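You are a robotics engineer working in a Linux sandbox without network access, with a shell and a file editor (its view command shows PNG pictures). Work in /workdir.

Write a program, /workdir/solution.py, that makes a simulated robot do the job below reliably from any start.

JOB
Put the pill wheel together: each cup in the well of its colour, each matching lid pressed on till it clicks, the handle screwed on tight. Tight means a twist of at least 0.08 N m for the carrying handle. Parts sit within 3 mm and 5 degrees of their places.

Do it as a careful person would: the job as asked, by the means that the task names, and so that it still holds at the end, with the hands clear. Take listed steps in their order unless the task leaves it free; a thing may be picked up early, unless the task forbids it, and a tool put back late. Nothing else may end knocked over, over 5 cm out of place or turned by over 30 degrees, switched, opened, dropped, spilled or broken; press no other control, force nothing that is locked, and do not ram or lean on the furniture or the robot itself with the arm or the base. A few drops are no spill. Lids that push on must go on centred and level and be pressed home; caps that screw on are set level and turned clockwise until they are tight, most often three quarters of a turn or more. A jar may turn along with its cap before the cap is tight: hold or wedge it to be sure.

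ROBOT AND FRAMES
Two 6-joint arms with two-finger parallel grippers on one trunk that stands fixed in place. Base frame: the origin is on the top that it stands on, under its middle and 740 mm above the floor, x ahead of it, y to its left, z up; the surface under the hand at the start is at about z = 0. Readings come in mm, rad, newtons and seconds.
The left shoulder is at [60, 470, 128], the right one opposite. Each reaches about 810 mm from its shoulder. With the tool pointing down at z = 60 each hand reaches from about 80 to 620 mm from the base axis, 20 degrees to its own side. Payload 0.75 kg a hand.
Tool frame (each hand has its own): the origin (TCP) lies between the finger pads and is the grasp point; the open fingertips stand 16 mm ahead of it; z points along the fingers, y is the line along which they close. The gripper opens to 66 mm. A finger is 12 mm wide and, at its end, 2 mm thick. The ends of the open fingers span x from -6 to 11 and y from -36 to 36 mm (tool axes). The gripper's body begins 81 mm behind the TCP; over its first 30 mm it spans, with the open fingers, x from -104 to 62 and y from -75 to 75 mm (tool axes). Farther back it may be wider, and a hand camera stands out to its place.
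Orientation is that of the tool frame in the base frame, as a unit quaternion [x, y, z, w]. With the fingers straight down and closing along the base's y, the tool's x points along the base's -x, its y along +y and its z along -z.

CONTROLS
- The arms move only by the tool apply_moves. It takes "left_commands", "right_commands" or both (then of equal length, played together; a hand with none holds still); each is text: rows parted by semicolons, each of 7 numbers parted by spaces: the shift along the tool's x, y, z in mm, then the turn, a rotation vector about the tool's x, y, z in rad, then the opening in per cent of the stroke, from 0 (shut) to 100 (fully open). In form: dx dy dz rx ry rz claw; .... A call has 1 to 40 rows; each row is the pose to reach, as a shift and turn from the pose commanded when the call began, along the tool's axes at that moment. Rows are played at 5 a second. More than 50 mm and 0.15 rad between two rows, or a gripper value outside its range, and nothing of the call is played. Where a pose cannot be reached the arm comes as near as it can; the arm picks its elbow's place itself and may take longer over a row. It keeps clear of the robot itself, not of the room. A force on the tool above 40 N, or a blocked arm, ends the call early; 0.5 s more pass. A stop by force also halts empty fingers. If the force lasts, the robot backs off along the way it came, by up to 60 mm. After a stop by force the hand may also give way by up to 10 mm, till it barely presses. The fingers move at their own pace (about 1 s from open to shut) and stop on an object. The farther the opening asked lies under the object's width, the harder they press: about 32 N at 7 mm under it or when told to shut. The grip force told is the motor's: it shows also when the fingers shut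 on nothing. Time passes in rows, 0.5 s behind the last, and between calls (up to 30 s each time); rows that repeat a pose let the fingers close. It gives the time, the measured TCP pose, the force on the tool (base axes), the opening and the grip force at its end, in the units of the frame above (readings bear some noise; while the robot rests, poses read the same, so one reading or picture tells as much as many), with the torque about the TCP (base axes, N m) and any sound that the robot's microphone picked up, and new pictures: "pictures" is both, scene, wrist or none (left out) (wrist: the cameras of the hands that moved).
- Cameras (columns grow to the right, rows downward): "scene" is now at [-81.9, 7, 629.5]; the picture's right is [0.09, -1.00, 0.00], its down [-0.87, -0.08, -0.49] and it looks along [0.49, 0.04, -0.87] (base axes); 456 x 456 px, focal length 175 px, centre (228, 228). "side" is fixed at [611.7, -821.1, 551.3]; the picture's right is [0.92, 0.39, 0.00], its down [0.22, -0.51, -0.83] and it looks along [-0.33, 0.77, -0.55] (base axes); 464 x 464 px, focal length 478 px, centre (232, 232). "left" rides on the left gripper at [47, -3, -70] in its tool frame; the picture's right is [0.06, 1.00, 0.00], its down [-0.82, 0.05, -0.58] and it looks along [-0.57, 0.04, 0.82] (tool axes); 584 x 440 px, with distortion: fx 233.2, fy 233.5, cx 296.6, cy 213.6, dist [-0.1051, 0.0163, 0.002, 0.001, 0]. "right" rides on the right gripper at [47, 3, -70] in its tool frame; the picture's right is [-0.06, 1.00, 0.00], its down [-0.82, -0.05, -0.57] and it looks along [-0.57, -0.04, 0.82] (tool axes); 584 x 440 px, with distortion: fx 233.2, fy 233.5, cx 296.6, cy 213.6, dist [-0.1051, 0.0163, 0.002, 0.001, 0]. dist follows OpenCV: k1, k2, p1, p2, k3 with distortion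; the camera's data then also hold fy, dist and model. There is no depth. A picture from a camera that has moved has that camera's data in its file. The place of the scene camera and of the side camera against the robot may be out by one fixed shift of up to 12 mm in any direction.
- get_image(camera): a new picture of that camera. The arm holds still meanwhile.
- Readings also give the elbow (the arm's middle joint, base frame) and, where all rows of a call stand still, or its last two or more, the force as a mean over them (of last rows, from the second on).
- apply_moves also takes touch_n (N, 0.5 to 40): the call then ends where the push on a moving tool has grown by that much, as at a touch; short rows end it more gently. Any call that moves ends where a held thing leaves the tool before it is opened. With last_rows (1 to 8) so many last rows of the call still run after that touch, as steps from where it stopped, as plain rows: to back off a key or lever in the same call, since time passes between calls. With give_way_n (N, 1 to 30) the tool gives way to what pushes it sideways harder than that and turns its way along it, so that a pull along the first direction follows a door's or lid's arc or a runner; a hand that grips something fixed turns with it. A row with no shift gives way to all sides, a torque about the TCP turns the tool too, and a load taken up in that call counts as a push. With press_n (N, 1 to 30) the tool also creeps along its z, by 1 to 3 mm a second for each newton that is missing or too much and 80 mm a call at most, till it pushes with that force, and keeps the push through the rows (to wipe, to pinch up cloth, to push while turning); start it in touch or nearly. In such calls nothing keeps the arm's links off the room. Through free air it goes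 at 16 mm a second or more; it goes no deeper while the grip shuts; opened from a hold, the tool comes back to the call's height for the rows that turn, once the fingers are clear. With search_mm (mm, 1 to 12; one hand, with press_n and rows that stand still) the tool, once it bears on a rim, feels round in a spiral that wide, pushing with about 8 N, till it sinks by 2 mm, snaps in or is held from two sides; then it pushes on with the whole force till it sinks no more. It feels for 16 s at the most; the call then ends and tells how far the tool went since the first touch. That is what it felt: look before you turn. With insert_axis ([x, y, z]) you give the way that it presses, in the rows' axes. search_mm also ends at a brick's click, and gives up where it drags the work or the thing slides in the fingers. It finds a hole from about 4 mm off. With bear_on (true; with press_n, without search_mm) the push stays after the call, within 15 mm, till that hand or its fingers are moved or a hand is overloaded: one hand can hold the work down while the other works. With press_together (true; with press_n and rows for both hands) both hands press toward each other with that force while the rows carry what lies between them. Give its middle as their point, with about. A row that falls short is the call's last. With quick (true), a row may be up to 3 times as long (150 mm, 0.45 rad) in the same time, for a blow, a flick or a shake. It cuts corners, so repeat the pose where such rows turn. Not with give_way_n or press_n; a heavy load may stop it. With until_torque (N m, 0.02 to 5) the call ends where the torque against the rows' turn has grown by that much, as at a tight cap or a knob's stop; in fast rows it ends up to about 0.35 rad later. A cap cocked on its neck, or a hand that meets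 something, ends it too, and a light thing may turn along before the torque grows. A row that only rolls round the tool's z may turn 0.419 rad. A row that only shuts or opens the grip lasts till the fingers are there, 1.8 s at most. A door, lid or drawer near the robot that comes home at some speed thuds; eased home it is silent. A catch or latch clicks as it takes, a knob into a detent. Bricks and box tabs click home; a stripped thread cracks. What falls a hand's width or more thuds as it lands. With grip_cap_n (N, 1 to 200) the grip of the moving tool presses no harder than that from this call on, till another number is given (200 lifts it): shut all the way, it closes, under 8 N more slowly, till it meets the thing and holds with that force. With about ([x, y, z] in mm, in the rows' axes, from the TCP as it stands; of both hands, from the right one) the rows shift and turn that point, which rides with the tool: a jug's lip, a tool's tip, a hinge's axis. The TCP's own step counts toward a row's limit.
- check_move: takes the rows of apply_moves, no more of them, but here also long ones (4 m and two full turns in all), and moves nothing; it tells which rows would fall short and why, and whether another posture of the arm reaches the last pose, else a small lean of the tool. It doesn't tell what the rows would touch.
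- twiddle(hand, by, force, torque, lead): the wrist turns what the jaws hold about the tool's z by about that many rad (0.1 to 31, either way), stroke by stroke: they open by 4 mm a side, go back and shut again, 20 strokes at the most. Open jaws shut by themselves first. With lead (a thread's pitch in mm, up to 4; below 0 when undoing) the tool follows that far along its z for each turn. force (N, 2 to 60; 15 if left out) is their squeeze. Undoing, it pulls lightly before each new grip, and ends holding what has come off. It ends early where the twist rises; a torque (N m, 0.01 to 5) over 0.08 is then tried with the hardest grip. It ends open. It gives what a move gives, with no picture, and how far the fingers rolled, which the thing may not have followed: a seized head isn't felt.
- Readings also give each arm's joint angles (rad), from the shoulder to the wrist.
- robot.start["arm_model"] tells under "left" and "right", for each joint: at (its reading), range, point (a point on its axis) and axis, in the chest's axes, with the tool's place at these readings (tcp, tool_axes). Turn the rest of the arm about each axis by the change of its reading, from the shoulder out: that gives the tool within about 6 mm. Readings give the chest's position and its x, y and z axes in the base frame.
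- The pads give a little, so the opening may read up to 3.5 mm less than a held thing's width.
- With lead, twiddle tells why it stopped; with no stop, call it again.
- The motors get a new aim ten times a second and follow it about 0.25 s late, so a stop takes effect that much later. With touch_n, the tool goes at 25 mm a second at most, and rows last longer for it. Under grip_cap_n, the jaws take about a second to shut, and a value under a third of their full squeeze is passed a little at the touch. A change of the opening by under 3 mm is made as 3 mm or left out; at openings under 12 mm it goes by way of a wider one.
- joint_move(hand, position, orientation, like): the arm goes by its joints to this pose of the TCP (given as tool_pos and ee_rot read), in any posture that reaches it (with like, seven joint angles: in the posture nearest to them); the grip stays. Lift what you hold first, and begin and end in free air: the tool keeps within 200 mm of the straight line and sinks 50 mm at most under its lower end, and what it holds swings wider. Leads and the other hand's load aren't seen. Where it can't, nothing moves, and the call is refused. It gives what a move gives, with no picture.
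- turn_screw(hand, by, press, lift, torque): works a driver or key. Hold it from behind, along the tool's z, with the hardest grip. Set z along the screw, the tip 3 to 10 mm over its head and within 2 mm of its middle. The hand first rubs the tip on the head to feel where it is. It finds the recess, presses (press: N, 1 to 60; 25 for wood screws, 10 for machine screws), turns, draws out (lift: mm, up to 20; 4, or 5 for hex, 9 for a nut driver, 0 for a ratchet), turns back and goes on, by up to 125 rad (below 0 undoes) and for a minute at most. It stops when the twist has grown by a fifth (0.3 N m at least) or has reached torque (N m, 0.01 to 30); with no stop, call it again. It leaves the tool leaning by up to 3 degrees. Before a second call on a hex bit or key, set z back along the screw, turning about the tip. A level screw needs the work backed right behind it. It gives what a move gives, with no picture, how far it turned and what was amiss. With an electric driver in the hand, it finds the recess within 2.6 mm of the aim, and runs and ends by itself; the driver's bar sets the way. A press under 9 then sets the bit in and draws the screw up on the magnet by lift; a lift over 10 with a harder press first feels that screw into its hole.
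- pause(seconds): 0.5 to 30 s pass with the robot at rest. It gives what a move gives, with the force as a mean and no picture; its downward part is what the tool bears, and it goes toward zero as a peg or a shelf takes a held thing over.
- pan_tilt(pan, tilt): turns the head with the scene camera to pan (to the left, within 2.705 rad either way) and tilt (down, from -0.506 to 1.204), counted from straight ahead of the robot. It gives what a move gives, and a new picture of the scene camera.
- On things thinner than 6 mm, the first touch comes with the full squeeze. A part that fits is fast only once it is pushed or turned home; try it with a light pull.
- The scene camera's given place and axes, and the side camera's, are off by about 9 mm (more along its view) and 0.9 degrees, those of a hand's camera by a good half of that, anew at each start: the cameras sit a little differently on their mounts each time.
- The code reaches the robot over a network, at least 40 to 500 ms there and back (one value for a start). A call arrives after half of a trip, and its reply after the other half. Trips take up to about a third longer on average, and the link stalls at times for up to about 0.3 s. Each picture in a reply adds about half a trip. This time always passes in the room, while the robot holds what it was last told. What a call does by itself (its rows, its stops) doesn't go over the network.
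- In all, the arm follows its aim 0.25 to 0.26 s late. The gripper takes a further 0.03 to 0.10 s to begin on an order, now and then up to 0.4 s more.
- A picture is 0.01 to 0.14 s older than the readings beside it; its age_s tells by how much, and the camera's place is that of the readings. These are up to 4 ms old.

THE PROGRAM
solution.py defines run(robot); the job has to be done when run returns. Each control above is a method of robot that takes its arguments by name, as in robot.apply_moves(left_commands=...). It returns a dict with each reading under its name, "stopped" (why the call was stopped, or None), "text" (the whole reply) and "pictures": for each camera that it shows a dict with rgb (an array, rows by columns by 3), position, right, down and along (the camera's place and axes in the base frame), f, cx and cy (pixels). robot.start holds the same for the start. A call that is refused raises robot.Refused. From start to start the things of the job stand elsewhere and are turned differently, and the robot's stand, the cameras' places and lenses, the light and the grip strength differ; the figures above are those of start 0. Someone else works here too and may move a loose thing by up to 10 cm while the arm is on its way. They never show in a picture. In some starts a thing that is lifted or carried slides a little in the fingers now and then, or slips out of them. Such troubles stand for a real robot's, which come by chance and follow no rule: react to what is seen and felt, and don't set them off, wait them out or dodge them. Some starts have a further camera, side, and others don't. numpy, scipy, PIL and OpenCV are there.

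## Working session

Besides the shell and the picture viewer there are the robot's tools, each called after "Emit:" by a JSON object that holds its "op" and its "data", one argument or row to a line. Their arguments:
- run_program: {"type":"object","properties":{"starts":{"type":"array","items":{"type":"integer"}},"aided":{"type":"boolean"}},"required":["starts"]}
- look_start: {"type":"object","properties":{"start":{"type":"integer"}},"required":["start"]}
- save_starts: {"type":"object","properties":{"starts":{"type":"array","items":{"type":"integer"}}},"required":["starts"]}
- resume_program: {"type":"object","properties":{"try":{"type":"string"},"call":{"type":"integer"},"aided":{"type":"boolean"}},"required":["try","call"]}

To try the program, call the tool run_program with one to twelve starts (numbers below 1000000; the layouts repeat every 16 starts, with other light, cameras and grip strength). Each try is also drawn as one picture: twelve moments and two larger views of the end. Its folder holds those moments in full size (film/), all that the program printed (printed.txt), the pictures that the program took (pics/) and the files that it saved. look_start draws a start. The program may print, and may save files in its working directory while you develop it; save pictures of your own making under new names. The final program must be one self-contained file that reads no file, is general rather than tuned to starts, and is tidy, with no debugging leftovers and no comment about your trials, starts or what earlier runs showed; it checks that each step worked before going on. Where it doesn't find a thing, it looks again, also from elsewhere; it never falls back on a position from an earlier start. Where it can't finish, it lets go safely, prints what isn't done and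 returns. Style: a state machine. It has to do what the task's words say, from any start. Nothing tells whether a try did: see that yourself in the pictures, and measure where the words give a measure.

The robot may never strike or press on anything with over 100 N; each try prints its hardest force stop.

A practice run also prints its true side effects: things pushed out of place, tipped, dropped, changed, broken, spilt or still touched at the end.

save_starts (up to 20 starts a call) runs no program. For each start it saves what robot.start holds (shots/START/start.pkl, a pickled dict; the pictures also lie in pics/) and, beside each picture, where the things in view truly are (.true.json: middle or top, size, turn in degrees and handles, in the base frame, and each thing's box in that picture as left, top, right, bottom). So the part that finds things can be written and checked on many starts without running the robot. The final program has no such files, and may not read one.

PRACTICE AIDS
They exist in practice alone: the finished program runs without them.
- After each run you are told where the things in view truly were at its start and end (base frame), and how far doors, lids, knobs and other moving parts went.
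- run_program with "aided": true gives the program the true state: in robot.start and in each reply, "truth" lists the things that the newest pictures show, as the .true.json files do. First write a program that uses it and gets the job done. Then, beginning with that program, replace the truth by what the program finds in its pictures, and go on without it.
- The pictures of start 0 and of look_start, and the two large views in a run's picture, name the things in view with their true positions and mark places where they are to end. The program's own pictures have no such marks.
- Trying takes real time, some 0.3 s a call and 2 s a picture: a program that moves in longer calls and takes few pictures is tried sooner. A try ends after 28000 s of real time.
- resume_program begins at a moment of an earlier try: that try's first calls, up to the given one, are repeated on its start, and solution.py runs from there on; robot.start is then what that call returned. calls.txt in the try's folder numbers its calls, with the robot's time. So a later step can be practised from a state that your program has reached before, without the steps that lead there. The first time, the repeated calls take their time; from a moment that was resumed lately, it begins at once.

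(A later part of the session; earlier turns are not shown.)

```bash
cd /workdir && head -20 runs/012_start0/printed.txt | cut -c1-400; ls src dev
```

```text
['stopped', 'text', 't', 'left_tool_pos', 'left_ee_rot', 'left_contact_force', 'left_torque', 'left_gripper_width', 'left_gripper_force', 'left_joint angles', 'left_elbow', 'right_tool_pos', 'right_ee_rot', 'right_contact_force', 'right_torque', 'right_gripper_width', 'right_gripper_force', 'right_joint angles', 'right_elbow', "right joints allow a turn about the tool's z of", 'chest position', 'c
grip 30.4 31.9 [(11.0, 101.0), (52.0, 150.0)]
0.50 lag -4 0.0 81.4 1.0 [(11.0, 101.0), (52.0, 122.0)] None []
1.00 lag -5 0.07 81.3 0.3 [(11.0, 100.0), (52.0, 93.0)] None []
1.50 lag -8 0.06 81.2 0.3 [(11.0, 100.0), (52.0, 64.0)] None []
2.00 lag -9 0.02 81.0 0.2 [(11.0, 99.0), (51.0, 36.0)] None []
2.50 lag -11 0.05 81.2 4.0 [(11.0, 99.0), (51.0, 7.0)] None []
3.00 lag -9 0.08 81.0 6.9 [(11.0, 100.0), (51.0, -22.0)] None []
3.50 lag -11 0.06 81.0 4.0 [(11.0, 97.0), (51.0, -50.0)] None []
4.00 lag -12 0.02 81.0 2.5 [(11.0, 95.0), (51.0, -79.0)] None []
4.50 lag -9 0.05 80.4 2.4 [(11.0, 95.0), (51.0, -108.0)] None []
5.00 lag -12 0.05 80.4 -0.1 [(11.0, 95.0), (51.0, -136.0)] None []
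grip 29.7 31.8 [(11.0, 95.0), (51.0, -133.0)]
0.50 lag -9 0.06 80.6 -0.7 [(11.0, 95.0), (51.0, -161.0)] None []
1.00 lag -8 0.01 80.5 2.2 [(11.0, 96.0), (51.0, 170.0)] None []
1.50 lag -9 0.03 80.1 0.4 [(11.0, 96.0), (51.0, 142.0)] None []
2.00 lag -13 0.02 80.1 0.8 [(11.0, 96.0), (50.0, 113.0)] None []
2.50 lag -11 0.02 80.0 3.5 [(11.0, 96.0), (50.0, 84.0)] None []
3.00 lag -12 -0.01 79.9 0.4 [(11.0, 96.0), (50.0, 56.0)] None []
3.50 lag -11 0.02 79.7 3.0 [(11.0, 96.0), (50.0, 27.0)] None []
dev:
a.png
an1.py
an2.py
an3.py
an4.py
an5.py
an6.py
an7.py
an8.py
b.png
build.sh
c1.py
cal.pkl
e1.py
e2.py
e3.py
fing.py
hue.py
kin.py
logger.py
m_left_0.png
m_left_1.png
m_left_2.png
m_left_3.png
m_right_0.png
m_right_1.png
m_right_2.png
m_right_3.png
m_scene_0.png
m_scene_1.png
m_scene_2.png
m_scene_3.png
m_side_0.png
m_side_1.png
m_side_2.png
m_side_3.png
mont.py
r1.py
replay.py
t1.py
t2.py
vis0.py
wheelcal.py
xs.pkl

src:
a_head.py
b_vision.py
c_arm.py
```

```bash
cd /workdir && ls -la . src dev runs && cat src/a_head.py
```

```text
.:
total 40
drwxr-xr-x  9 agent agent 4096 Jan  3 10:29 .
drwxr-xr-x 22 root  root  4096 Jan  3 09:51 ..
drwxr-xr-x  2 agent agent 4096 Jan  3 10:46 __pycache__
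drwxr-xr-x  2 agent agent 4096 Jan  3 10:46 dev
drwxr-xr-x  2 agent agent 4096 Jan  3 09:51 pics
drwxr-xr-x 15 agent agent 4096 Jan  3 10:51 runs
drwxr-xr-x 18 agent agent 4096 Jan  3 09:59 shots
-rw-r--r--  1 agent agent 1518 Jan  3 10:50 solution.py
drwxr-xr-x  2 agent agent 4096 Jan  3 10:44 src
drwxr-xr-x  3 agent agent 4096 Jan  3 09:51 start0

dev:
total 64044
drwxr-xr-x 2 agent agent    4096 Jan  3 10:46 .
drwxr-xr-x 9 agent agent    4096 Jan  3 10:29 ..
-rw-r--r-- 1 agent agent 5323146 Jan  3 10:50 a.png
-rw-r--r-- 1 agent agent     757 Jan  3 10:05 an1.py
-rw-r--r-- 1 agent agent     820 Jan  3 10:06 an2.py
-rw-r--r-- 1 agent agent    1171 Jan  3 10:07 an3.py
-rw-r--r-- 1 agent agent    1806 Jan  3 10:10 an4.py
-rw-r--r-- 1 agent agent    1605 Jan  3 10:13 an5.py
-rw-r--r-- 1 agent agent     662 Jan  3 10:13 an6.py
-rw-r--r-- 1 agent agent     508 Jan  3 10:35 an7.py
-rw-r--r-- 1 agent agent    1017 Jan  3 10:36 an8.py
-rw-r--r-- 1 agent agent 3592184 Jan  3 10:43 b.png
-rwxr-xr-x 1 agent agent     215 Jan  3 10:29 build.sh
-rw-r--r-- 1 agent agent    1229 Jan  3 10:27 c1.py
-rw-r--r-- 1 agent agent 5687722 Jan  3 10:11 cal.pkl
-rw-r--r-- 1 agent agent    5564 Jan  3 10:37 e1.py
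-rw-r--r-- 1 agent agent    1081 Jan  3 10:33 e2.py
-rw-r--r-- 1 agent agent    3960 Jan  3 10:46 e3.py
-rw-r--r-- 1 agent agent    3505 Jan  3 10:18 fing.py
-rw-r--r-- 1 agent agent    1532 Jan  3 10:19 hue.py
-rw-r--r-- 1 agent agent    1338 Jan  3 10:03 kin.py
-rw-r--r-- 1 agent agent    1043 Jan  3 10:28 logger.py
-rw-r--r-- 1 agent agent 2981303 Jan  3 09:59 m_left_0.png
-rw-r--r-- 1 agent agent 3520252 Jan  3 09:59 m_left_1.png
-rw-r--r-- 1 agent agent 3231978 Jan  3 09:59 m_left_2.png
-rw-r--r-- 1 agent agent 3299723 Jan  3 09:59 m_left_3.png
-rw-r--r-- 1 agent agent 3237660 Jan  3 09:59 m_right_0.png
-rw-r--r-- 1 agent agent 3400984 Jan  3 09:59 m_right_1.png
-rw-r--r-- 1 agent agent 2838542 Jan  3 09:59 m_right_2.png
-rw-r--r-- 1 agent agent 3384393 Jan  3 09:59 m_right_3.png
-rw-r--r-- 1 agent agent 3088527 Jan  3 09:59 m_scene_0.png
-rw-r--r-- 1 agent agent 3123486 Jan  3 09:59 m_scene_1.png
-rw-r--r-- 1 agent agent 2867868 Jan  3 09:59 m_scene_2.png
-rw-r--r-- 1 agent agent 3019625 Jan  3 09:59 m_scene_3.png
-rw-r--r-- 1 agent agent 3170847 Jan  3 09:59 m_side_0.png
-rw-r--r-- 1 agent agent 3192914 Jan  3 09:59 m_side_1.png
-rw-r--r-- 1 agent agent 3115229 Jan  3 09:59 m_side_2.png
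-rw-r--r-- 1 agent agent 3345693 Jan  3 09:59 m_side_3.png
-rw-r--r-- 1 agent agent     806 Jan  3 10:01 mont.py
-rw-r--r-- 1 agent agent     737 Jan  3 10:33 r1.py
-rw-r--r-- 1 agent agent     853 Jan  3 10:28 replay.py
-rw-r--r-- 1 agent agent     895 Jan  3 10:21 t1.py
-rw-r--r-- 1 agent agent    1637 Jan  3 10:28 t2.py
-rw-r--r-- 1 agent agent    1274 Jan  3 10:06 vis0.py
-rw-r--r-- 1 agent agent    3874 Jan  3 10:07 wheelcal.py
-rw-r--r-- 1 agent agent     846 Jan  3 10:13 xs.pkl

runs:
total 60
drwxr-xr-x 15 agent agent 4096 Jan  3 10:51 .
drwxr-xr-x  9 agent agent 4096 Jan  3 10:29 ..
drwxr-xr-x  4 agent agent 4096 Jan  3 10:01 002_start0
drwxr-xr-x  4 agent agent 4096 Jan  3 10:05 003_start0
drwxr-xr-x  4 agent agent 4096 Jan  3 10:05 003_start3
drwxr-xr-x  4 agent agent 4096 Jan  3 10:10 004_start15
drwxr-xr-x  4 agent agent 4096 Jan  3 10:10 004_start2
drwxr-xr-x  4 agent agent 4096 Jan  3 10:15 005_start0
drwxr-xr-x  4 agent agent 4096 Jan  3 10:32 006_start0
drwxr-xr-x  4 agent agent 4096 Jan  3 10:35 007_start3
drwxr-xr-x  4 agent agent 4096 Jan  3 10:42 008_start0
drwxr-xr-x  4 agent agent 4096 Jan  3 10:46 009_start0
drwxr-xr-x  4 agent agent 4096 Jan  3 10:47 010_start0
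drwxr-xr-x  4 agent agent 4096 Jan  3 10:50 011_start0
drwxr-xr-x  4 agent agent 4096 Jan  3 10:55 012_start0

src:
total 48
drwxr-xr-x 2 agent agent  4096 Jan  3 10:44 .
drwxr-xr-x 9 agent agent  4096 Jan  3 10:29 ..
-rw-r--r-- 1 agent agent  4158 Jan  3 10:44 a_head.py
-rw-r--r-- 1 agent agent 17941 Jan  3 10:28 b_vision.py
-rw-r--r-- 1 agent agent 11868 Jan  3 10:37 c_arm.py
"""Puts the weekly pill wheel together: cups, then lids, then the carrying handle.

The head camera maps the table and the hand cameras measure each part by fitting its outline.
Every sight of the wheel also refines a model of each arm's joint and camera errors.
Lengths are in mm, angles in rad, poses are 4 x 4 matrices in the base frame unless noted.
"""
from collections import namedtuple

import cv2
import numpy as np
from scipy.spatial.transform import Rotation

COLOURS = ("red", "orange", "yellow", "green", "teal", "blue", "purple")
HUES = np.array([2.0, 21.0, 44.0, 110.0, 185.0, 227.0, 273.0])
HUE_SPREAD = np.array([12.0, 13.0, 15.0, 28.0, 20.0, 20.0, 22.0])
WHITE = -1

# The wheel; its frame has x toward the red well, and the colours follow clockwise.
PLATE_RADIUS, PLATE_TOP = 104.3, 9.0
RING_OUTER, RING_INNER, RING_TOP = 21.8, 18.75, 21.0
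STUD_TOP = 21.0
LID_SEAT = 31.0
WELLS = np.array([[66.0 * np.cos(a), 66.0 * np.sin(a), PLATE_TOP]
                  for a in -2 * np.pi / 7 * np.arange(7)])

# Loose parts as (radius, height) profiles, each with its origin in the middle of its foot.
PROFILES = {
    "cup": ((17.4, 0.0), (18.0, 0.7), (18.0, 39.4), (17.5, 40.0)),
    "lid": ((21.0, 0.0), (21.0, 12.4), (20.4, 13.0)),
}
HEIGHT = {kind: profile[-1][1] for kind, profile in PROFILES.items()}
RADIUS = {kind: max(r for r, _ in profile) for kind, profile in PROFILES.items()}

# The gripper, in the tool frame. Finger points give y from the finger's inner face.
STROKE = 66.0
FINGERTIP = np.array([3.4, 0.0, 16.0])
FINGER_OUTLINE = np.array([[-16.7, 6.3, -66.0], [-26.0, 6.8, -51.0], [-1.5, 0.0, 16.0],
                           [8.4, 0.0, 16.0], [8.4, 1.7, 16.0], [15.65, 19.3, -22.0],
                           [29.0, 22.0, -46.0], [29.0, 70.0, -46.0], [-16.7, 70.0, -66.0]])

# The arms: waist, shoulder, elbow, forearm twist, wrist pitch, wrist roll.
UPPER_ARM, FOREARM, HAND, ELBOW_CRANK = 305.88, 300.03, 199.7, 0.196
REAL_JOINTS = [0, 1, 3, 4, 5, 6]
STIFFNESS = np.array([43.0, 265.0, 227.0, 10.0, 37.0, 10.0])  # N m per rad
SLIGHT_TURN = np.array([2.0, 5.0, 4.0, 5.0, 4.0, 5.0]) / 1000  # too little to reverse a joint for
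PARKED = np.array([0.0, -0.3, 1.8, 0.0, 1.5, 0.0])
UP = np.array([0.0, 0.0, 1.0])


# ---------------------------------------------------------------- geometry

def rotation(vector):
    return cv2.Rodrigues(np.asarray(vector, float))[0]


def turn_of(matrix):
    return Rotation.from_matrix(matrix[:3, :3]).as_rotvec()


def pose(position=(0, 0, 0), matrix=np.eye(3)):
    result = np.eye(4)
    result[:3, :3], result[:3, 3] = matrix, position
    return result


def about_y(angle):
    return pose(matrix=rotation([0, angle, 0]))


def about_z(angle):
    return pose(matrix=rotation([0, 0, angle]))


def nudge(step):
    """The pose for a shift and a rotation vector."""
    return pose(step[:3], rotation(step[3:]))


def step_of(frame):
    return np.r_[frame[:3, 3], turn_of(frame)]


def inverse(frame):
    return pose(-frame[:3, :3].T @ frame[:3, 3], frame[:3, :3].T)


def carry(frame, points):
    return np.asarray(points, float) @ frame[:3, :3].T + frame[:3, 3]


def raised(frame, height):
    return pose(UP * height) @ frame


def norm(vectors):
    return np.linalg.norm(vectors, axis=-1)


def wrap(angle):
    return (angle + np.pi) % (2 * np.pi) - np.pi


def bearing(vector):
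    return np.arctan2(vector[1], vector[0])


def circle(radius, height, at=(0, 0), count=48):
    angles = np.linspace(0, 2 * np.pi, count, endpoint=False)
    return np.c_[at[0] + radius * np.cos(angles), at[1] + radius * np.sin(angles),
                 np.full(count, height)]


def lathe(profile, at=(0, 0, 0)):
    return np.vstack([circle(r, z + at[2], at) for r, z in profile])


def derivative(function, size, delta=1e-4):
    """The Jacobian at zero of a function of a vector."""
    base = function(np.zeros(size))
    return np.stack([(function(d) - base) / delta for d in np.eye(size) * delta], axis=-1)


def spread(shift, height, tilt, spin):
    """A covariance for the pose of a round thing, in its own frame."""
    return np.diag(np.square([shift, shift, height, tilt, tilt, spin]))
```

```bash
cd /workdir && cat src/b_vision.py
```

```text
# ---------------------------------------------------------------- pictures

Body = namedtuple("Body", "colour pieces hole", defaults=((),))
Fit = namedtuple("Fit", "frame covariance support count")
Sighting = namedtuple("Sighting", "kind colour frame score")


class Picture:
    """A white-balanced picture with its camera model, colour classes and hidden pixels."""

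    def __init__(self, data, frame=None):
        self.focal = np.array([data["f"], data.get("fy", data["f"])])
        self.centre = np.array([data["cx"], data["cy"]])
        self.distortion = np.asarray(data.get("dist", np.zeros(5)), float)
        self.frame = self.stated_frame(data) if frame is None else frame
        rgb = data["rgb"].astype(np.float32)
        self.shape = rgb.shape[:2]
        self.hidden = np.zeros(self.shape, np.uint8)
        tint, self.level = self.neutral(rgb)
        self.rgb = rgb / tint
        smooth = cv2.GaussianBlur(self.rgb, (0, 0), 0.6)
        hue, self.saturation, self.value = cv2.split(cv2.cvtColor(smooth, cv2.COLOR_RGB2HSV))
        off = np.abs((hue[..., None] - HUES.astype(np.float32) + 180) % 360 - 180)
        nearest = off.argmin(-1)
        vivid = (self.saturation > 0.27) & (self.saturation * self.value > 0.1 * self.level)
        self.classes = np.where(vivid & (off.min(-1) < HUE_SPREAD[nearest]), nearest, WHITE)

    @staticmethod
    def stated_frame(data):
        axes = np.column_stack([data["right"], data["down"], data["along"]])
        return pose(data["position"], Rotation.from_matrix(axes).as_matrix())

    def neutral(self, rgb):
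        """The tint and the brightness of the table top."""
        pixels = np.stack(np.meshgrid(np.arange(2, self.shape[1], 5), np.arange(2, self.shape[0], 5)), -1)
        samples = rgb[pixels[..., 1], pixels[..., 0]]
        table = on_table(self.on_level(pixels, 0.0))
        samples = samples[table] if table.sum() > 200 else samples.reshape(-1, 3)
        brightness = samples.mean(1)
        usable = (brightness > 0.55 * np.percentile(brightness, 80)) & (samples.max(1) < 250)
        if usable.sum() > 50:
            samples, brightness = samples[usable], brightness[usable]
        tints = samples / np.maximum(brightness, 1)[:, None]
        near = np.ones(len(tints), bool)
        for width in (0.3, 0.15, 0.08):
            distance = norm(tints - np.median(tints[near], axis=0))
            near = distance <= max(width, distance.min())
        return np.median(tints[near], axis=0).clip(0.3), float(np.median(brightness[near]))

    def pixels(self, points):
        """Projects points given in the camera's frame."""
        flat = points[..., :2] / np.maximum(points[..., 2:], 1.0)
        return self.distort(flat.clip(-8, 8)) * self.focal + self.centre

    def distort(self, flat):
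        k1, k2, p1, p2, k3 = self.distortion
        x, y = flat[..., 0], flat[..., 1]
        r = np.minimum(x * x + y * y, 5.0)
        gain = 1 + r * (k1 + r * (k2 + r * k3))
        return np.stack([x * gain + 2 * p1 * x * y + p2 * (r + 2 * x * x),
                         y * gain + 2 * p2 * x * y + p1 * (r + 2 * y * y)], -1)

    def project(self, points):
        return self.pixels(carry(inverse(self.frame), points))

    def on_level(self, pixels, height):
        """Where the rays through these pixels meet a level plane."""
        wanted = (np.asarray(pixels, float) - self.centre) / self.focal
        flat = wanted
        for _ in range(10):
            flat = flat + wanted - self.distort(flat)
        rays = np.concatenate([flat, np.ones_like(flat[..., :1])], -1) @ self.frame[:3, :3].T
        origin = self.frame[:3, 3]
        return origin + rays * (height - origin[2]) / np.minimum(rays[..., 2:], -1e-3)

    def usable(self, pixels, margin=2):
        inside = ((pixels >= margin) & (pixels < np.array(self.shape[::-1]) - 1 - margin)).all(-1)
        return inside & (lookup(self.hidden, pixels) == 0)

    def cover(self, points, canvas=None, value=1):
        """Paints the convex outline of points in the base frame, by default as hidden."""
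        canvas = self.hidden if canvas is None else canvas
        hull = cv2.convexHull(np.round(self.project(points) * 8).astype(np.int32))
        cv2.fillConvexPoly(canvas, hull, int(value), shift=3)
        return canvas

    def hide_fingers(self, tool, opening):
        corners = FINGER_OUTLINE + [0, opening / 2, 0]
        outline = np.vstack([np.linspace(a, b, 6) for a, b in zip(corners, np.roll(corners, -1, 0))])
        for side in (-1, 1):
            polygon = np.round(self.project(carry(tool, outline * [1, side, 1]))).astype(np.int32)
            cv2.fillPoly(self.hidden, [polygon], 1)
            cv2.polylines(self.hidden, [polygon], True, 1, 3)
        self.hidden[int(0.9 * self.shape[0]):] = 1


def on_table(points):
    return (points[..., 0] > -50) & (points[..., 0] < 720) & (np.abs(points[..., 1]) < 660)


def lookup(image, pixels):
    columns = np.round(pixels[..., 0]).clip(0, image.shape[1] - 1).astype(int)
    return image[np.round(pixels[..., 1]).clip(0, image.shape[0] - 1).astype(int), columns]


def sample(image, pixels):
    pixels = pixels.astype(np.float32)
    return cv2.remap(image, pixels[..., 0], pixels[..., 1], cv2.INTER_LINEAR)


def chroma_axis(colour):
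    rgb = cv2.cvtColor(np.float32([[[HUES[colour], 1, 1]]]), cv2.COLOR_HSV2RGB)[0, 0]
    return (rgb - rgb.mean()) / norm(rgb - rgb.mean())


# ---------------------------------------------------------------- fitting outlines

def silhouette(picture, frame, piece, spacing=3.5):
    """Points along the outline of a convex piece, with their pixels and outward normals."""
    seen = carry(inverse(picture.frame) @ frame, piece)
    if seen[:, 2].min() < 8:
        return np.zeros((0, 3)), np.zeros((0, 2)), np.zeros((0, 2))
    hull = cv2.convexHull((seen[:, :2] / seen[:, 2:]).astype(np.float32), returnPoints=False).ravel()
    hull = np.r_[hull, hull[0]]
    corners = picture.pixels(seen[hull])
    lengths = np.r_[0, np.cumsum(norm(np.diff(corners, axis=0)))]
    at = np.linspace(0, lengths[-1], int(np.clip(lengths[-1] / spacing, 12, 300)), endpoint=False)
    points = np.stack([np.interp(at, lengths, piece[hull, i]) for i in range(3)], -1)
    pixels = picture.project(carry(frame, points))
    along = np.roll(pixels, -1, 0) - np.roll(pixels, 1, 0)
    normals = np.c_[along[:, 1], -along[:, 0]] / np.maximum(norm(along), 1e-6)[:, None]
    return points, pixels, normals * np.sign(np.sum(normals * (pixels - pixels.mean(0))))


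def visible_outlines(picture, frame, bodies, ground=None):
    """Yields (colour, points, pixels, normals) where a body stands out against plain background."""
    owner = np.zeros(picture.shape, np.uint8)
    distance = [norm(carry(frame, body.pieces[0].mean(0)) - picture.frame[:3, 3]) for body in bodies]
    for index in np.argsort(distance)[::-1]:
        shape = np.zeros_like(owner)
        for piece in bodies[index].pieces:
            picture.cover(carry(frame, piece), shape)
        if len(bodies[index].hole):
            upper, lower = (picture.cover(carry(frame, rim), np.zeros_like(owner)) for rim in bodies[index].hole)
            shape &= ~(upper & lower)
        owner[shape > 0] = index + 1
    edges = [(index + 1, body.colour, piece, 1) for index, body in enumerate(bodies) for piece in body.pieces]
    edges += [(index + 1, body.colour, rim, -1) for index, body in enumerate(bodies) for rim in body.hole]
    edges += [] if ground is None else [(0, WHITE, ground, 1)]
    for label, colour, piece, outward in edges:
        points, pixels, normals = silhouette(picture, frame, piece)
        normals = normals * outward
        keep = lookup(owner, pixels - 1.5 * normals) == label
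        for gap in (1.5, 3.5):
            keep &= lookup(owner, pixels + gap * normals) == 0
        for gap in (-2.5, 2.5):
            keep &= picture.usable(pixels + gap * normals)
        if keep.any():
            yield colour, points[keep], pixels[keep], normals[keep]


def find_edges(picture, colour, pixels, normals, reach, dark=False):
    """Searches along the normals for the edge of a body. Returns offsets and which were found."""
    offsets = np.arange(-reach - 2.0, reach + 2.01, 0.5)
    path = pixels[:, None] + normals[:, None] * offsets[:, None]
    profile = sample(picture.rgb, path)
    brightness = profile.mean(2)
    chroma = norm(profile - brightness[..., None])
    vividness = chroma / (brightness + 0.1 * picture.level)
    inner, outer = np.s_[:, :-8], np.s_[:, 8:]
    if dark:
        signal = -brightness
        valid = brightness[inner] < 0.7 * brightness[outer]
    elif colour == WHITE:
        signal = brightness
        valid = ((brightness[inner] > 1.08 * brightness[outer]) & (brightness[outer] > 0.25 * picture.level)
                 & (vividness[inner] < 0.2) & (vividness[outer] < 0.2))
    else:
        signal = profile @ chroma_axis(colour)
        valid = ((signal[inner] > 0.9 * chroma[inner]) & (vividness[inner] > 0.2)
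                 & (vividness[outer] < 0.45 * vividness[inner]) & (signal[outer] < 0.5 * signal[inner]))
    usable = picture.usable(path, 0)
    valid &= usable[inner] & usable[outer]
    drop = (signal[:, 3:-5] - signal[:, 5:-3]) * valid * (1 - 0.4 * (offsets[4:-4] / reach) ** 2)
    best, rows = drop.argmax(1), np.arange(len(pixels))
    window = signal[rows[:, None], best[:, None] + np.arange(9)]
    weight = np.maximum(window[:, :-1] - window[:, 1:], 0) ** 2 + 1e-9
    exact = offsets[best + 4] + weight @ (0.5 * np.arange(8) - 1.75) / weight.sum(1)
    return exact, drop[rows, best] > 0.02 * picture.level


def adjust(project, step, prior, pixels, normals, reach):
    """Robustly moves projected points onto edges. Returns the step, its covariance, the misses."""
    def miss(trial):
        return np.sum((project(trial) - pixels) * normals, axis=1)

    slope = derivative(lambda d: miss(step + d), len(step))
    known = np.linalg.inv(prior)
    for scale in np.geomspace(max(reach / 2, 0.6), max(reach / 7, 0.5), 5):
        error = miss(step)
        weight = 1 / (1 + (error / scale) ** 2) / max(scale, 1.0) ** 2
        covariance = np.linalg.inv(known + slope.T @ (slope * weight[:, None]))
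        step = step - covariance @ (slope.T @ (weight * error) + known @ step)
    return step, covariance, miss(step)


def fit_outline(picture, guess, prior, bodies, reaches, ground=None):
    """The pose of known bodies near a guess; the search narrows through the reaches (pixels)."""
    step, covariance, matched, expected = np.zeros(6), prior, 0, 1
    for reach in reaches:
        found, expected = [], 0
        for colour, points, pixels, normals in visible_outlines(picture, guess @ nudge(step), bodies, ground):
            offsets, ok = find_edges(picture, colour, pixels, normals, reach)
            found.append(np.c_[points, pixels + normals * offsets[:, None], normals][ok])
            expected += len(points)
        found = np.vstack(found + [np.zeros((0, 7))])
        if len(found) < 6:
            return Fit(guess, prior, 0.0, 0)
        step, covariance, misses = adjust(
            lambda trial: picture.project(carry(guess @ nudge(trial), found[:, :3])),
            step, prior, found[:, 3:5], found[:, 5:], reach)
        matched = int(np.sum(np.abs(misses) < 1.0))
    return Fit(guess @ nudge(step), covariance, matched / expected, matched)


def fit_fingers(picture, tool, opening):
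    """The pose of the fingers in a hand picture, as a step from the assumed tool pose."""
    spans = ((2, 1, 0.04, 0.7, 20), (3, 2, 0.2, 0.8, 8), (5, 4, 0.3, 0.95, 20))
    corners = FINGER_OUTLINE + [0, opening / 2, 0]
    points, ahead = (np.vstack([(corners[a] + np.linspace(start + lead, end + lead, count)[:, None]
                                 * (corners[b] - corners[a])) * [1, side, 1]
                                for side in (-1, 1) for a, b, start, end, count in spans])
                     for lead in (0.0, 0.01))
    sides = np.repeat([1, -1], len(points) // 2)[:, None]
    prior = np.diag(np.square([7, 7, 7, 0.012, 0.012, 0.012]))
    step, covariance, support = np.zeros(6), prior, 0.0
    for reach in (40, 30, 16, 8, 4, 3):
        frame = tool @ nudge(step)
        pixels = picture.project(carry(frame, points))
        along = picture.project(carry(frame, ahead)) - pixels
        normals = sides * np.c_[along[:, 1], -along[:, 0]] / norm(along)[:, None]
        offsets, ok = find_edges(picture, WHITE, pixels, normals, reach, dark=True)
        if ok.sum() < 20:
            return Fit(np.eye(4), prior, 0.0, 0)
        step, covariance, misses = adjust(
            lambda trial: picture.project(carry(tool @ nudge(trial), points[ok])),
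            step, prior, (pixels + normals * offsets[:, None])[ok], normals[ok], reach)
        support = np.sum(np.abs(misses) < 1.0) / len(points)
    return Fit(nudge(step), covariance, support, int(ok.sum()))


PLATE_RIM = circle(PLATE_RADIUS, PLATE_TOP - 1.4, count=120)


def part_body(kind, colour):
    return Body(colour, [lathe(PROFILES[kind])])


def wheel_bodies(cups, lids):
    """The seven wells with what they hold."""
    bodies = []
    for colour, well in enumerate(WELLS):
        pieces = [np.vstack([circle(RING_OUTER, z, well) for z in (PLATE_TOP, RING_TOP)])]
        hole = [circle(RING_INNER, z, well) for z in (PLATE_TOP, RING_TOP - 1.2)]
        if colour in cups:
            pieces, hole = pieces + [lathe(PROFILES["cup"], well)], ()
        if colour in lids:
            pieces.append(lathe(PROFILES["lid"], well + UP * LID_SEAT))
        bodies.append(Body(colour, pieces, hole))
    return bodies


# ---------------------------------------------------------------- finding things

def top_view(picture, image, grid, height):
    """An image resampled as seen from above on a level plane; zero where it isn't seen."""
    points = np.dstack([grid, np.full(grid.shape[:2], height)])
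    seen = carry(inverse(picture.frame), points)
    pixels = picture.pixels(seen)
    visible = picture.usable(pixels, 0) & (seen[..., 2] > 0.4 * norm(seen))
    return sample(image.astype(np.float32), pixels) * visible


def table_grid(centre, half_size, cell):
    ticks = np.arange(-half_size, half_size + cell / 2, cell)
    return np.dstack(np.meshgrid(centre[0] + ticks, centre[1] + ticks, indexing="ij"))


def search_wheel(picture, centre, half_size, cups, cell=2.5):
    """The pose where most wells show their colours, and a score for each well."""
    grid = table_grid(centre, half_size + 95, cell)
    radius = norm(table_grid((0, 0), 30, cell))
    brightness = picture.rgb.mean(2)
    chroma = picture.rgb - brightness[..., None]
    responses = []
    for colour in range(7):
        along = chroma @ chroma_axis(colour)
        across = np.sqrt(np.maximum(np.sum(chroma ** 2, axis=2) - along ** 2, 0))
        strength = ((along - 2.0 * across) / (brightness + 0.1 * picture.level) / 0.25).clip(0, 1)
        top = PLATE_TOP + HEIGHT["cup"] - 3 if colour in cups else RING_TOP - 2
        footprint = np.minimum(*(top_view(picture, strength, grid, z) for z in (PLATE_TOP + 3, top)))
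        solid = (radius < 19) if colour in cups else (radius > 17.5) & (radius < 23)
        clear = (radius > 26) & (radius < 30) | ((radius < 11) & (colour not in cups))
        kernel = solid / solid.sum() - 0.7 * clear / clear.sum()
        response = cv2.filter2D(footprint, -1, kernel.astype(np.float32))
        responses.append(np.sqrt(cv2.GaussianBlur(response, (0, 0), 2.0 / cell).clip(0)))
    border = int(round(70 / cell))
    rows, columns = np.array(grid.shape[:2]) - 2 * border
    best = (-1.0, None, None)
    for yaw in np.arange(0, 2 * np.pi, 0.05):
        shifts = border + np.round(carry(about_z(yaw), WELLS)[:, :2] / cell).astype(int)
        scores = np.array([r[i:i + rows, j:j + columns] for r, (i, j) in zip(responses, shifts)])
        total = scores.sum(0)
        i, j = np.unravel_index(total.argmax(), total.shape)
        if total[i, j] > best[0]:
            best = (total[i, j], pose([*grid[i + border, j + border], 0]) @ about_z(yaw), scores[:, i, j])
    return best[1:]


def colour_blobs(picture, colour):
    """Filled masks of the patches of one colour."""
    mask = ((picture.classes == colour) & (picture.hidden == 0)).astype(np.uint8)
    mask = cv2.morphologyEx(mask, cv2.MORPH_CLOSE, np.ones((3, 3), np.uint8))
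    for contour in cv2.findContours(mask, cv2.RETR_EXTERNAL, cv2.CHAIN_APPROX_SIMPLE)[0]:
        if cv2.contourArea(contour) >= 14:
            yield cv2.fillPoly(np.zeros_like(mask), [contour], 1)


def centroid(mask):
    moments = cv2.moments(mask, True)
    return np.array([moments["m10"], moments["m01"]]) / max(moments["m00"], 1)


def match_blob(picture, blob, pieces, attitude, middle):
    """Shifts a shape over the table until it covers a blob. Returns its pose and their overlap."""
    wanted = picture.on_level(centroid(blob), middle)
    frame = pose([*(wanted - carry(attitude, np.vstack(pieces).mean(0)))[:2], 0]) @ attitude
    for last in (False, False, True):
        shape = np.zeros_like(blob)
        for piece in pieces:
            picture.cover(carry(frame, piece), shape)
        shape[picture.hidden > 0] = 0
        if last or not shape.any():
            return frame, np.count_nonzero(shape & blob) / np.count_nonzero(shape | blob)
        frame = pose(wanted - picture.on_level(centroid(shape), middle)) @ frame


def sight_parts(picture, colour):
    """Every reading of the patches of one colour as a cup or a lid on the table."""
    sightings = []
    for blob in colour_blobs(picture, colour):
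        if not on_table(picture.on_level(centroid(blob), 10.0)):
            continue
        for kind in ("cup", "lid"):
            frame, overlap = match_blob(picture, blob, part_body(kind, colour).pieces, np.eye(4), HEIGHT[kind] / 2)
            sightings.append((Sighting(kind, colour, frame, overlap), blob))
    return sightings
```

```bash
cd /workdir && cat src/c_arm.py
```

```text
# ---------------------------------------------------------------- arms

def forward(joints):
    """The tool's pose from the shoulder."""
    waist, shoulder, elbow, twist, pitch, roll = joints
    return (about_z(waist) @ about_y(shoulder + ELBOW_CRANK) @ pose(UP * UPPER_ARM)
            @ about_y(elbow - ELBOW_CRANK) @ pose(UP * FOREARM)
            @ about_z(twist) @ about_y(pitch) @ pose(UP * HAND) @ about_z(roll))


def joints_for(tool):
    """The joint angles for a tool pose given from the shoulder; the elbow stays up."""
    wrist = tool[:3, 3] - HAND * tool[:3, 2]
    cosine = (wrist @ wrist - UPPER_ARM ** 2 - FOREARM ** 2) / (2 * UPPER_ARM * FOREARM)
    bend = np.arccos(np.clip(cosine, -1, 1))
    lean = np.arctan2(norm(wrist[:2]), wrist[2]) - np.arctan2(FOREARM * np.sin(bend),
                                                              UPPER_ARM + FOREARM * np.cos(bend))
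    rest = (about_z(bearing(wrist)) @ about_y(lean + bend))[:3, :3].T @ tool[:3, :3]
    return np.array([bearing(wrist), lean - ELBOW_CRANK, bend + ELBOW_CRANK, bearing(rest[:, 2]),
                     np.arccos(np.clip(rest[2, 2], -1, 1)), np.arctan2(rest[2, 1], -rest[2, 0])])


class Interrupted(Exception):
    """A move ended early: by force, because a held thing was lost, or for lack of reach."""


class Arm:
    """One arm, moved by joint angles so that the play of each joint can be allowed for."""

    def __init__(self, robot, name):
        self.robot, self.name = robot, name
        start = robot.start
        self.shoulder = pose(np.add(start["arm_model"][name]["point"][1], start["chest position"]))
        side = -1 if name == "left" else 1
        self.mirror = np.array([side, 1, 1, side, 1, side])
        self.errors = np.zeros(12)
        self.learned_lag = np.zeros((2, 6))
        self.wanted_opening = STROKE
        self.read(start)
        self.aim, self.aim_known = self.joints.copy(), False
        self.mount = inverse(self.stated(self.joints)) @ Picture.stated_frame(start["pictures"][name])

    def stated(self, joints):
        return self.shoulder @ forward(joints)

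    def tool(self, errors=None):
        """Where the fingers truly are."""
        return self.stated(self.joints + (self.errors if errors is None else errors)[:6])

    def camera(self, errors=None):
        errors = self.errors if errors is None else errors
        return self.tool(errors) @ nudge(errors[6:]) @ self.mount

    def solve(self, tool):
        """The joint readings at which the fingers truly have this pose."""
        return joints_for(inverse(self.shoulder) @ tool) - self.errors[:6]

    def read(self, reply):
        """Takes in a reply; the finely read tool pose sharpens the coarsely read joints."""
        value = lambda key: np.array(reply[f"{self.name}_{key}"], float)
        joints = value("joint angles")[REAL_JOINTS] * self.mirror
        tool = inverse(pose(value("tool_pos"), Rotation.from_quat(value("ee_rot")).as_matrix()))
        misfit = lambda d: np.r_[step_of(tool @ self.stated(joints + d)) / ([0.1] * 3 + [1e-3] * 3), d / 6e-4]
        self.joints = joints - np.linalg.lstsq(derivative(misfit, 6), misfit(np.zeros(6)), rcond=None)[0]
        self.opening, self.grip = float(value("gripper_width")), float(value("gripper_force"))
        self.force, self.reply = value("contact_force"), reply

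    def lag(self, joints, rising):
        """How far each joint comes to rest from its command, by the way that it moved."""
        load = (norm(forward(joints)[:2, 3]) - 300) / 240
        usual = np.array([[2, 30 + 20 * load, 10 + 3 * load, 2, 5, 3],
                          [-2, -1 + 7 * load, -2 + 2 * load, -2, -3, -3]]) / 1000 + self.learned_lag
        return np.where(rising, usual[1], usual[0])

    def jump(self, joints):
        """Goes to these joint angles by an absolute command, which also makes the command known."""
        tool = self.stated(joints)
        reply = self.robot.joint_move(hand=self.name, position=tool[:3, 3].tolist(),
                                      orientation=Rotation.from_matrix(tool[:3, :3]).as_quat().tolist(),
                                      like=np.insert(joints * self.mirror, 2, 0.0).tolist())
        self.read(reply)
        self.aim, self.aim_known = joints.copy(), not reply["stopped"]

    def play(self, commands, look=False, **options):
        """Sends joint commands as rows. Returns why the robot stopped, if it did."""
        for first in range(0, len(commands), 40):
            rows = commands[first:first + 40]
            origin, claw = inverse(self.stated(self.aim)), 100 * self.wanted_opening / STROKE
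            text = ";".join(" ".join(f"{value:.5f}" for value in [*step_of(origin @ self.stated(row)), claw])
                            for row in rows)
            pictures = "wrist" if look and first + 40 >= len(commands) else "none"
            reply = self.robot.apply_moves(**{f"{self.name}_commands": text}, pictures=pictures, **options)
            self.read(reply)
            self.aim = rows[-1]
            stopped = reply["stopped"] or ("out of reach" if "out of reach" in reply["text"] else None)
            if stopped:
                self.aim, self.aim_known = self.joints.copy(), False
                return stopped
        return None

    def rows(self, start, end, pace, eased=True):
        """Joint commands from start to end, none more than pace (mm) from the one before."""
        count = 1
        while True:
            shares = np.linspace(0, 1, count + 1)
            shares = 1 - (1 - shares) ** 1.5 if eased else shares
            path = start + shares[:, None] * (end - start)
            frames = [self.stated(joints) for joints in path]
            steps = np.array([step_of(inverse(a) @ b) for a, b in zip(frames, frames[1:])])
            excess = max(norm(steps[:, :3]).max() / pace, norm(steps[:, 3:]).max() / 0.14)
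            if excess <= 1:
                return list(path[1:])
            count = max(count + 1, int(count * excess))

    def go(self, *goals, pace=40.0, look=False, free=True):
        """Moves through goals given as joint readings. In free air it learns the joints' lag."""
        commands, at, aim = [], self.joints, self.aim
        for goal in goals:
            rising, slight = goal > at, np.abs(goal - at) < SLIGHT_TURN
            taut = np.where(slight, aim, at - self.lag(at, rising))
            end = np.where(slight, aim + goal - at, goal - self.lag(goal, rising))
            commands += self.rows(aim, taut, 45.0, eased=False) + self.rows(taut, end, pace)
            before, at, aim = at, goal, end
        stopped = self.play(commands + [aim], look)
        if stopped:
            raise Interrupted(stopped)
        if free:
            moved = np.where(rising, 1, -1) * (self.joints - before) > 2 * SLIGHT_TURN
            surprise = (self.joints - self.aim - self.lag(self.joints, rising)).clip(-0.01, 0.01)
            self.learned_lag[rising.astype(int), np.arange(6)] += 0.5 * surprise * moved

    def reach(self, tool, **options):
        self.go(self.solve(tool), **options)

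    def set_fingers(self, opening, squeeze=200, look=False):
        self.wanted_opening = float(np.clip(opening, 0, STROKE))
        self.play([self.aim] * 4, look, grip_cap_n=squeeze)

    def push(self, newtons):
        """The change of the joint commands that presses straight down with this force."""
        sinking = derivative(lambda d: -forward(self.joints + d)[2, 3], 6) / 1000
        return newtons * sinking / STIFFNESS

    def picture(self):
        """The hand camera's picture of the present moment."""
        pictures = self.reply.get("pictures") or {}
        if self.name not in pictures:
            pictures = self.robot.get_image(camera=self.name)["pictures"]
        picture = Picture(pictures[self.name], self.camera())
        picture.hide_fingers(self.tool(), self.opening)
        return picture


def hand_attitude(heading, lean):
    """Fingers down, the camera behind as seen along heading, the fingertips leaning ahead."""
    return about_z(heading) @ about_y(np.pi - lean)


class Tracker:
    """A Kalman filter over the errors of both arms and the place of the wheel."""

    WHEEL = np.s_[24:27]
    LOCAL = spread(0.4, 0.4, 0.004, 0.004)

    def __init__(self, arms):
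        self.state = np.zeros(27)
        joints, mount = [0.03, 0.012, 0.012, 0.04, 0.035, 0.02], [7, 7, 7, 0.012, 0.012, 0.012]
        self.covariance = np.diag(np.square((joints + mount) * 2 + [1, 1, 0.01]))
        self.slots = {arm: np.s_[12 * index:12 * index + 12] for index, arm in enumerate(arms)}
        for arm, slot in self.slots.items():
            arm.errors = self.state[slot]

    def wheel(self, state=None):
        x, y, yaw = (self.state if state is None else state)[self.WHEEL]
        return pose([x, y, 0]) @ about_z(yaw)

    def place_wheel(self, frame):
        self.state[self.WHEEL] = *frame[:2, 3], bearing(frame[:, 0])
        self.loosen_wheel(30, 0.2)

    def loosen_wheel(self, shift, turn):
        self.covariance[self.WHEEL, self.WHEEL] += np.diag(np.square([shift, shift, turn]))

    def update(self, slope, prior, step, covariance):
        """Takes over what a fit made of a prediction with this slope and prior."""
        gain = self.covariance @ slope.T @ np.linalg.inv(prior)
        self.state += gain @ step
        self.covariance += gain @ (covariance - prior) @ gain.T

    def see_fingers(self, arm):
        """Finds how the camera sits on the hand."""
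        picture = arm.picture()
        picture.hidden[:] = 0
        fit = fit_fingers(picture, arm.tool(), arm.opening)
        if fit.support > 0.6:
            mount = np.arange(27)[self.slots[arm]][6:]
            self.state[mount] = step_of(inverse(fit.frame) @ nudge(self.state[mount]))
            self.covariance[np.ix_(mount, mount)] = 4 * fit.covariance + spread(0.3, 0.3, 0.002, 0.002)
        return fit.support > 0.6

    def prediction(self, arm):
        """How the wheel would seem displaced by each error, and the covariance of that."""
        back = inverse(self.wheel()) @ arm.camera()

        def displacement(change):
            state = self.state + change
            return step_of(back @ inverse(arm.camera(state[self.slots[arm]])) @ self.wheel(state))

        slope = derivative(displacement, 27)
        return slope, slope @ self.covariance @ slope.T + self.LOCAL

    def see_wheel(self, arm, picture, bodies, reaches=(12, 6, 3, 2)):
        """Fits the wheel near its expected place. Returns the fit, or None where it isn't there."""
        for loose in (False, True):
            picture.frame = arm.camera()
            slope, prior = self.prediction(arm)
            fit = fit_outline(picture, self.wheel(), prior, bodies, reaches, PLATE_RIM)
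            if fit.support < 0.5 or fit.count < 60:
                return None
            step = step_of(inverse(self.wheel()) @ fit.frame)
            if loose or step @ np.linalg.solve(prior, step) < 25:
                break
            self.loosen_wheel(10, 0.1)
        unmodelled = 0.03 * norm(step[:3]) + 3 * norm(step[3:])
        self.update(slope, prior, step, fit.covariance + unmodelled ** 2 * spread(1, 1, 0.005, 0.005))
        seen = inverse(picture.frame) @ fit.frame
        picture.frame = arm.camera()
        return fit._replace(frame=picture.frame @ seen)

    def recentre(self, arm, frame):
        """Starts the next fit from a rough sighting of the wheel."""
        level = [0, 1, 5]
        step = step_of(inverse(self.wheel()) @ frame)[level]
        slope, prior = self.prediction(arm)
        if step @ np.linalg.solve((prior + spread(6, 0, 0, 0.05))[np.ix_(level, level)], step) > 12:
            self.place_wheel(frame)
        else:
            prior = prior[np.ix_(level, level)]
            self.update(slope[level], prior, step, prior)
```

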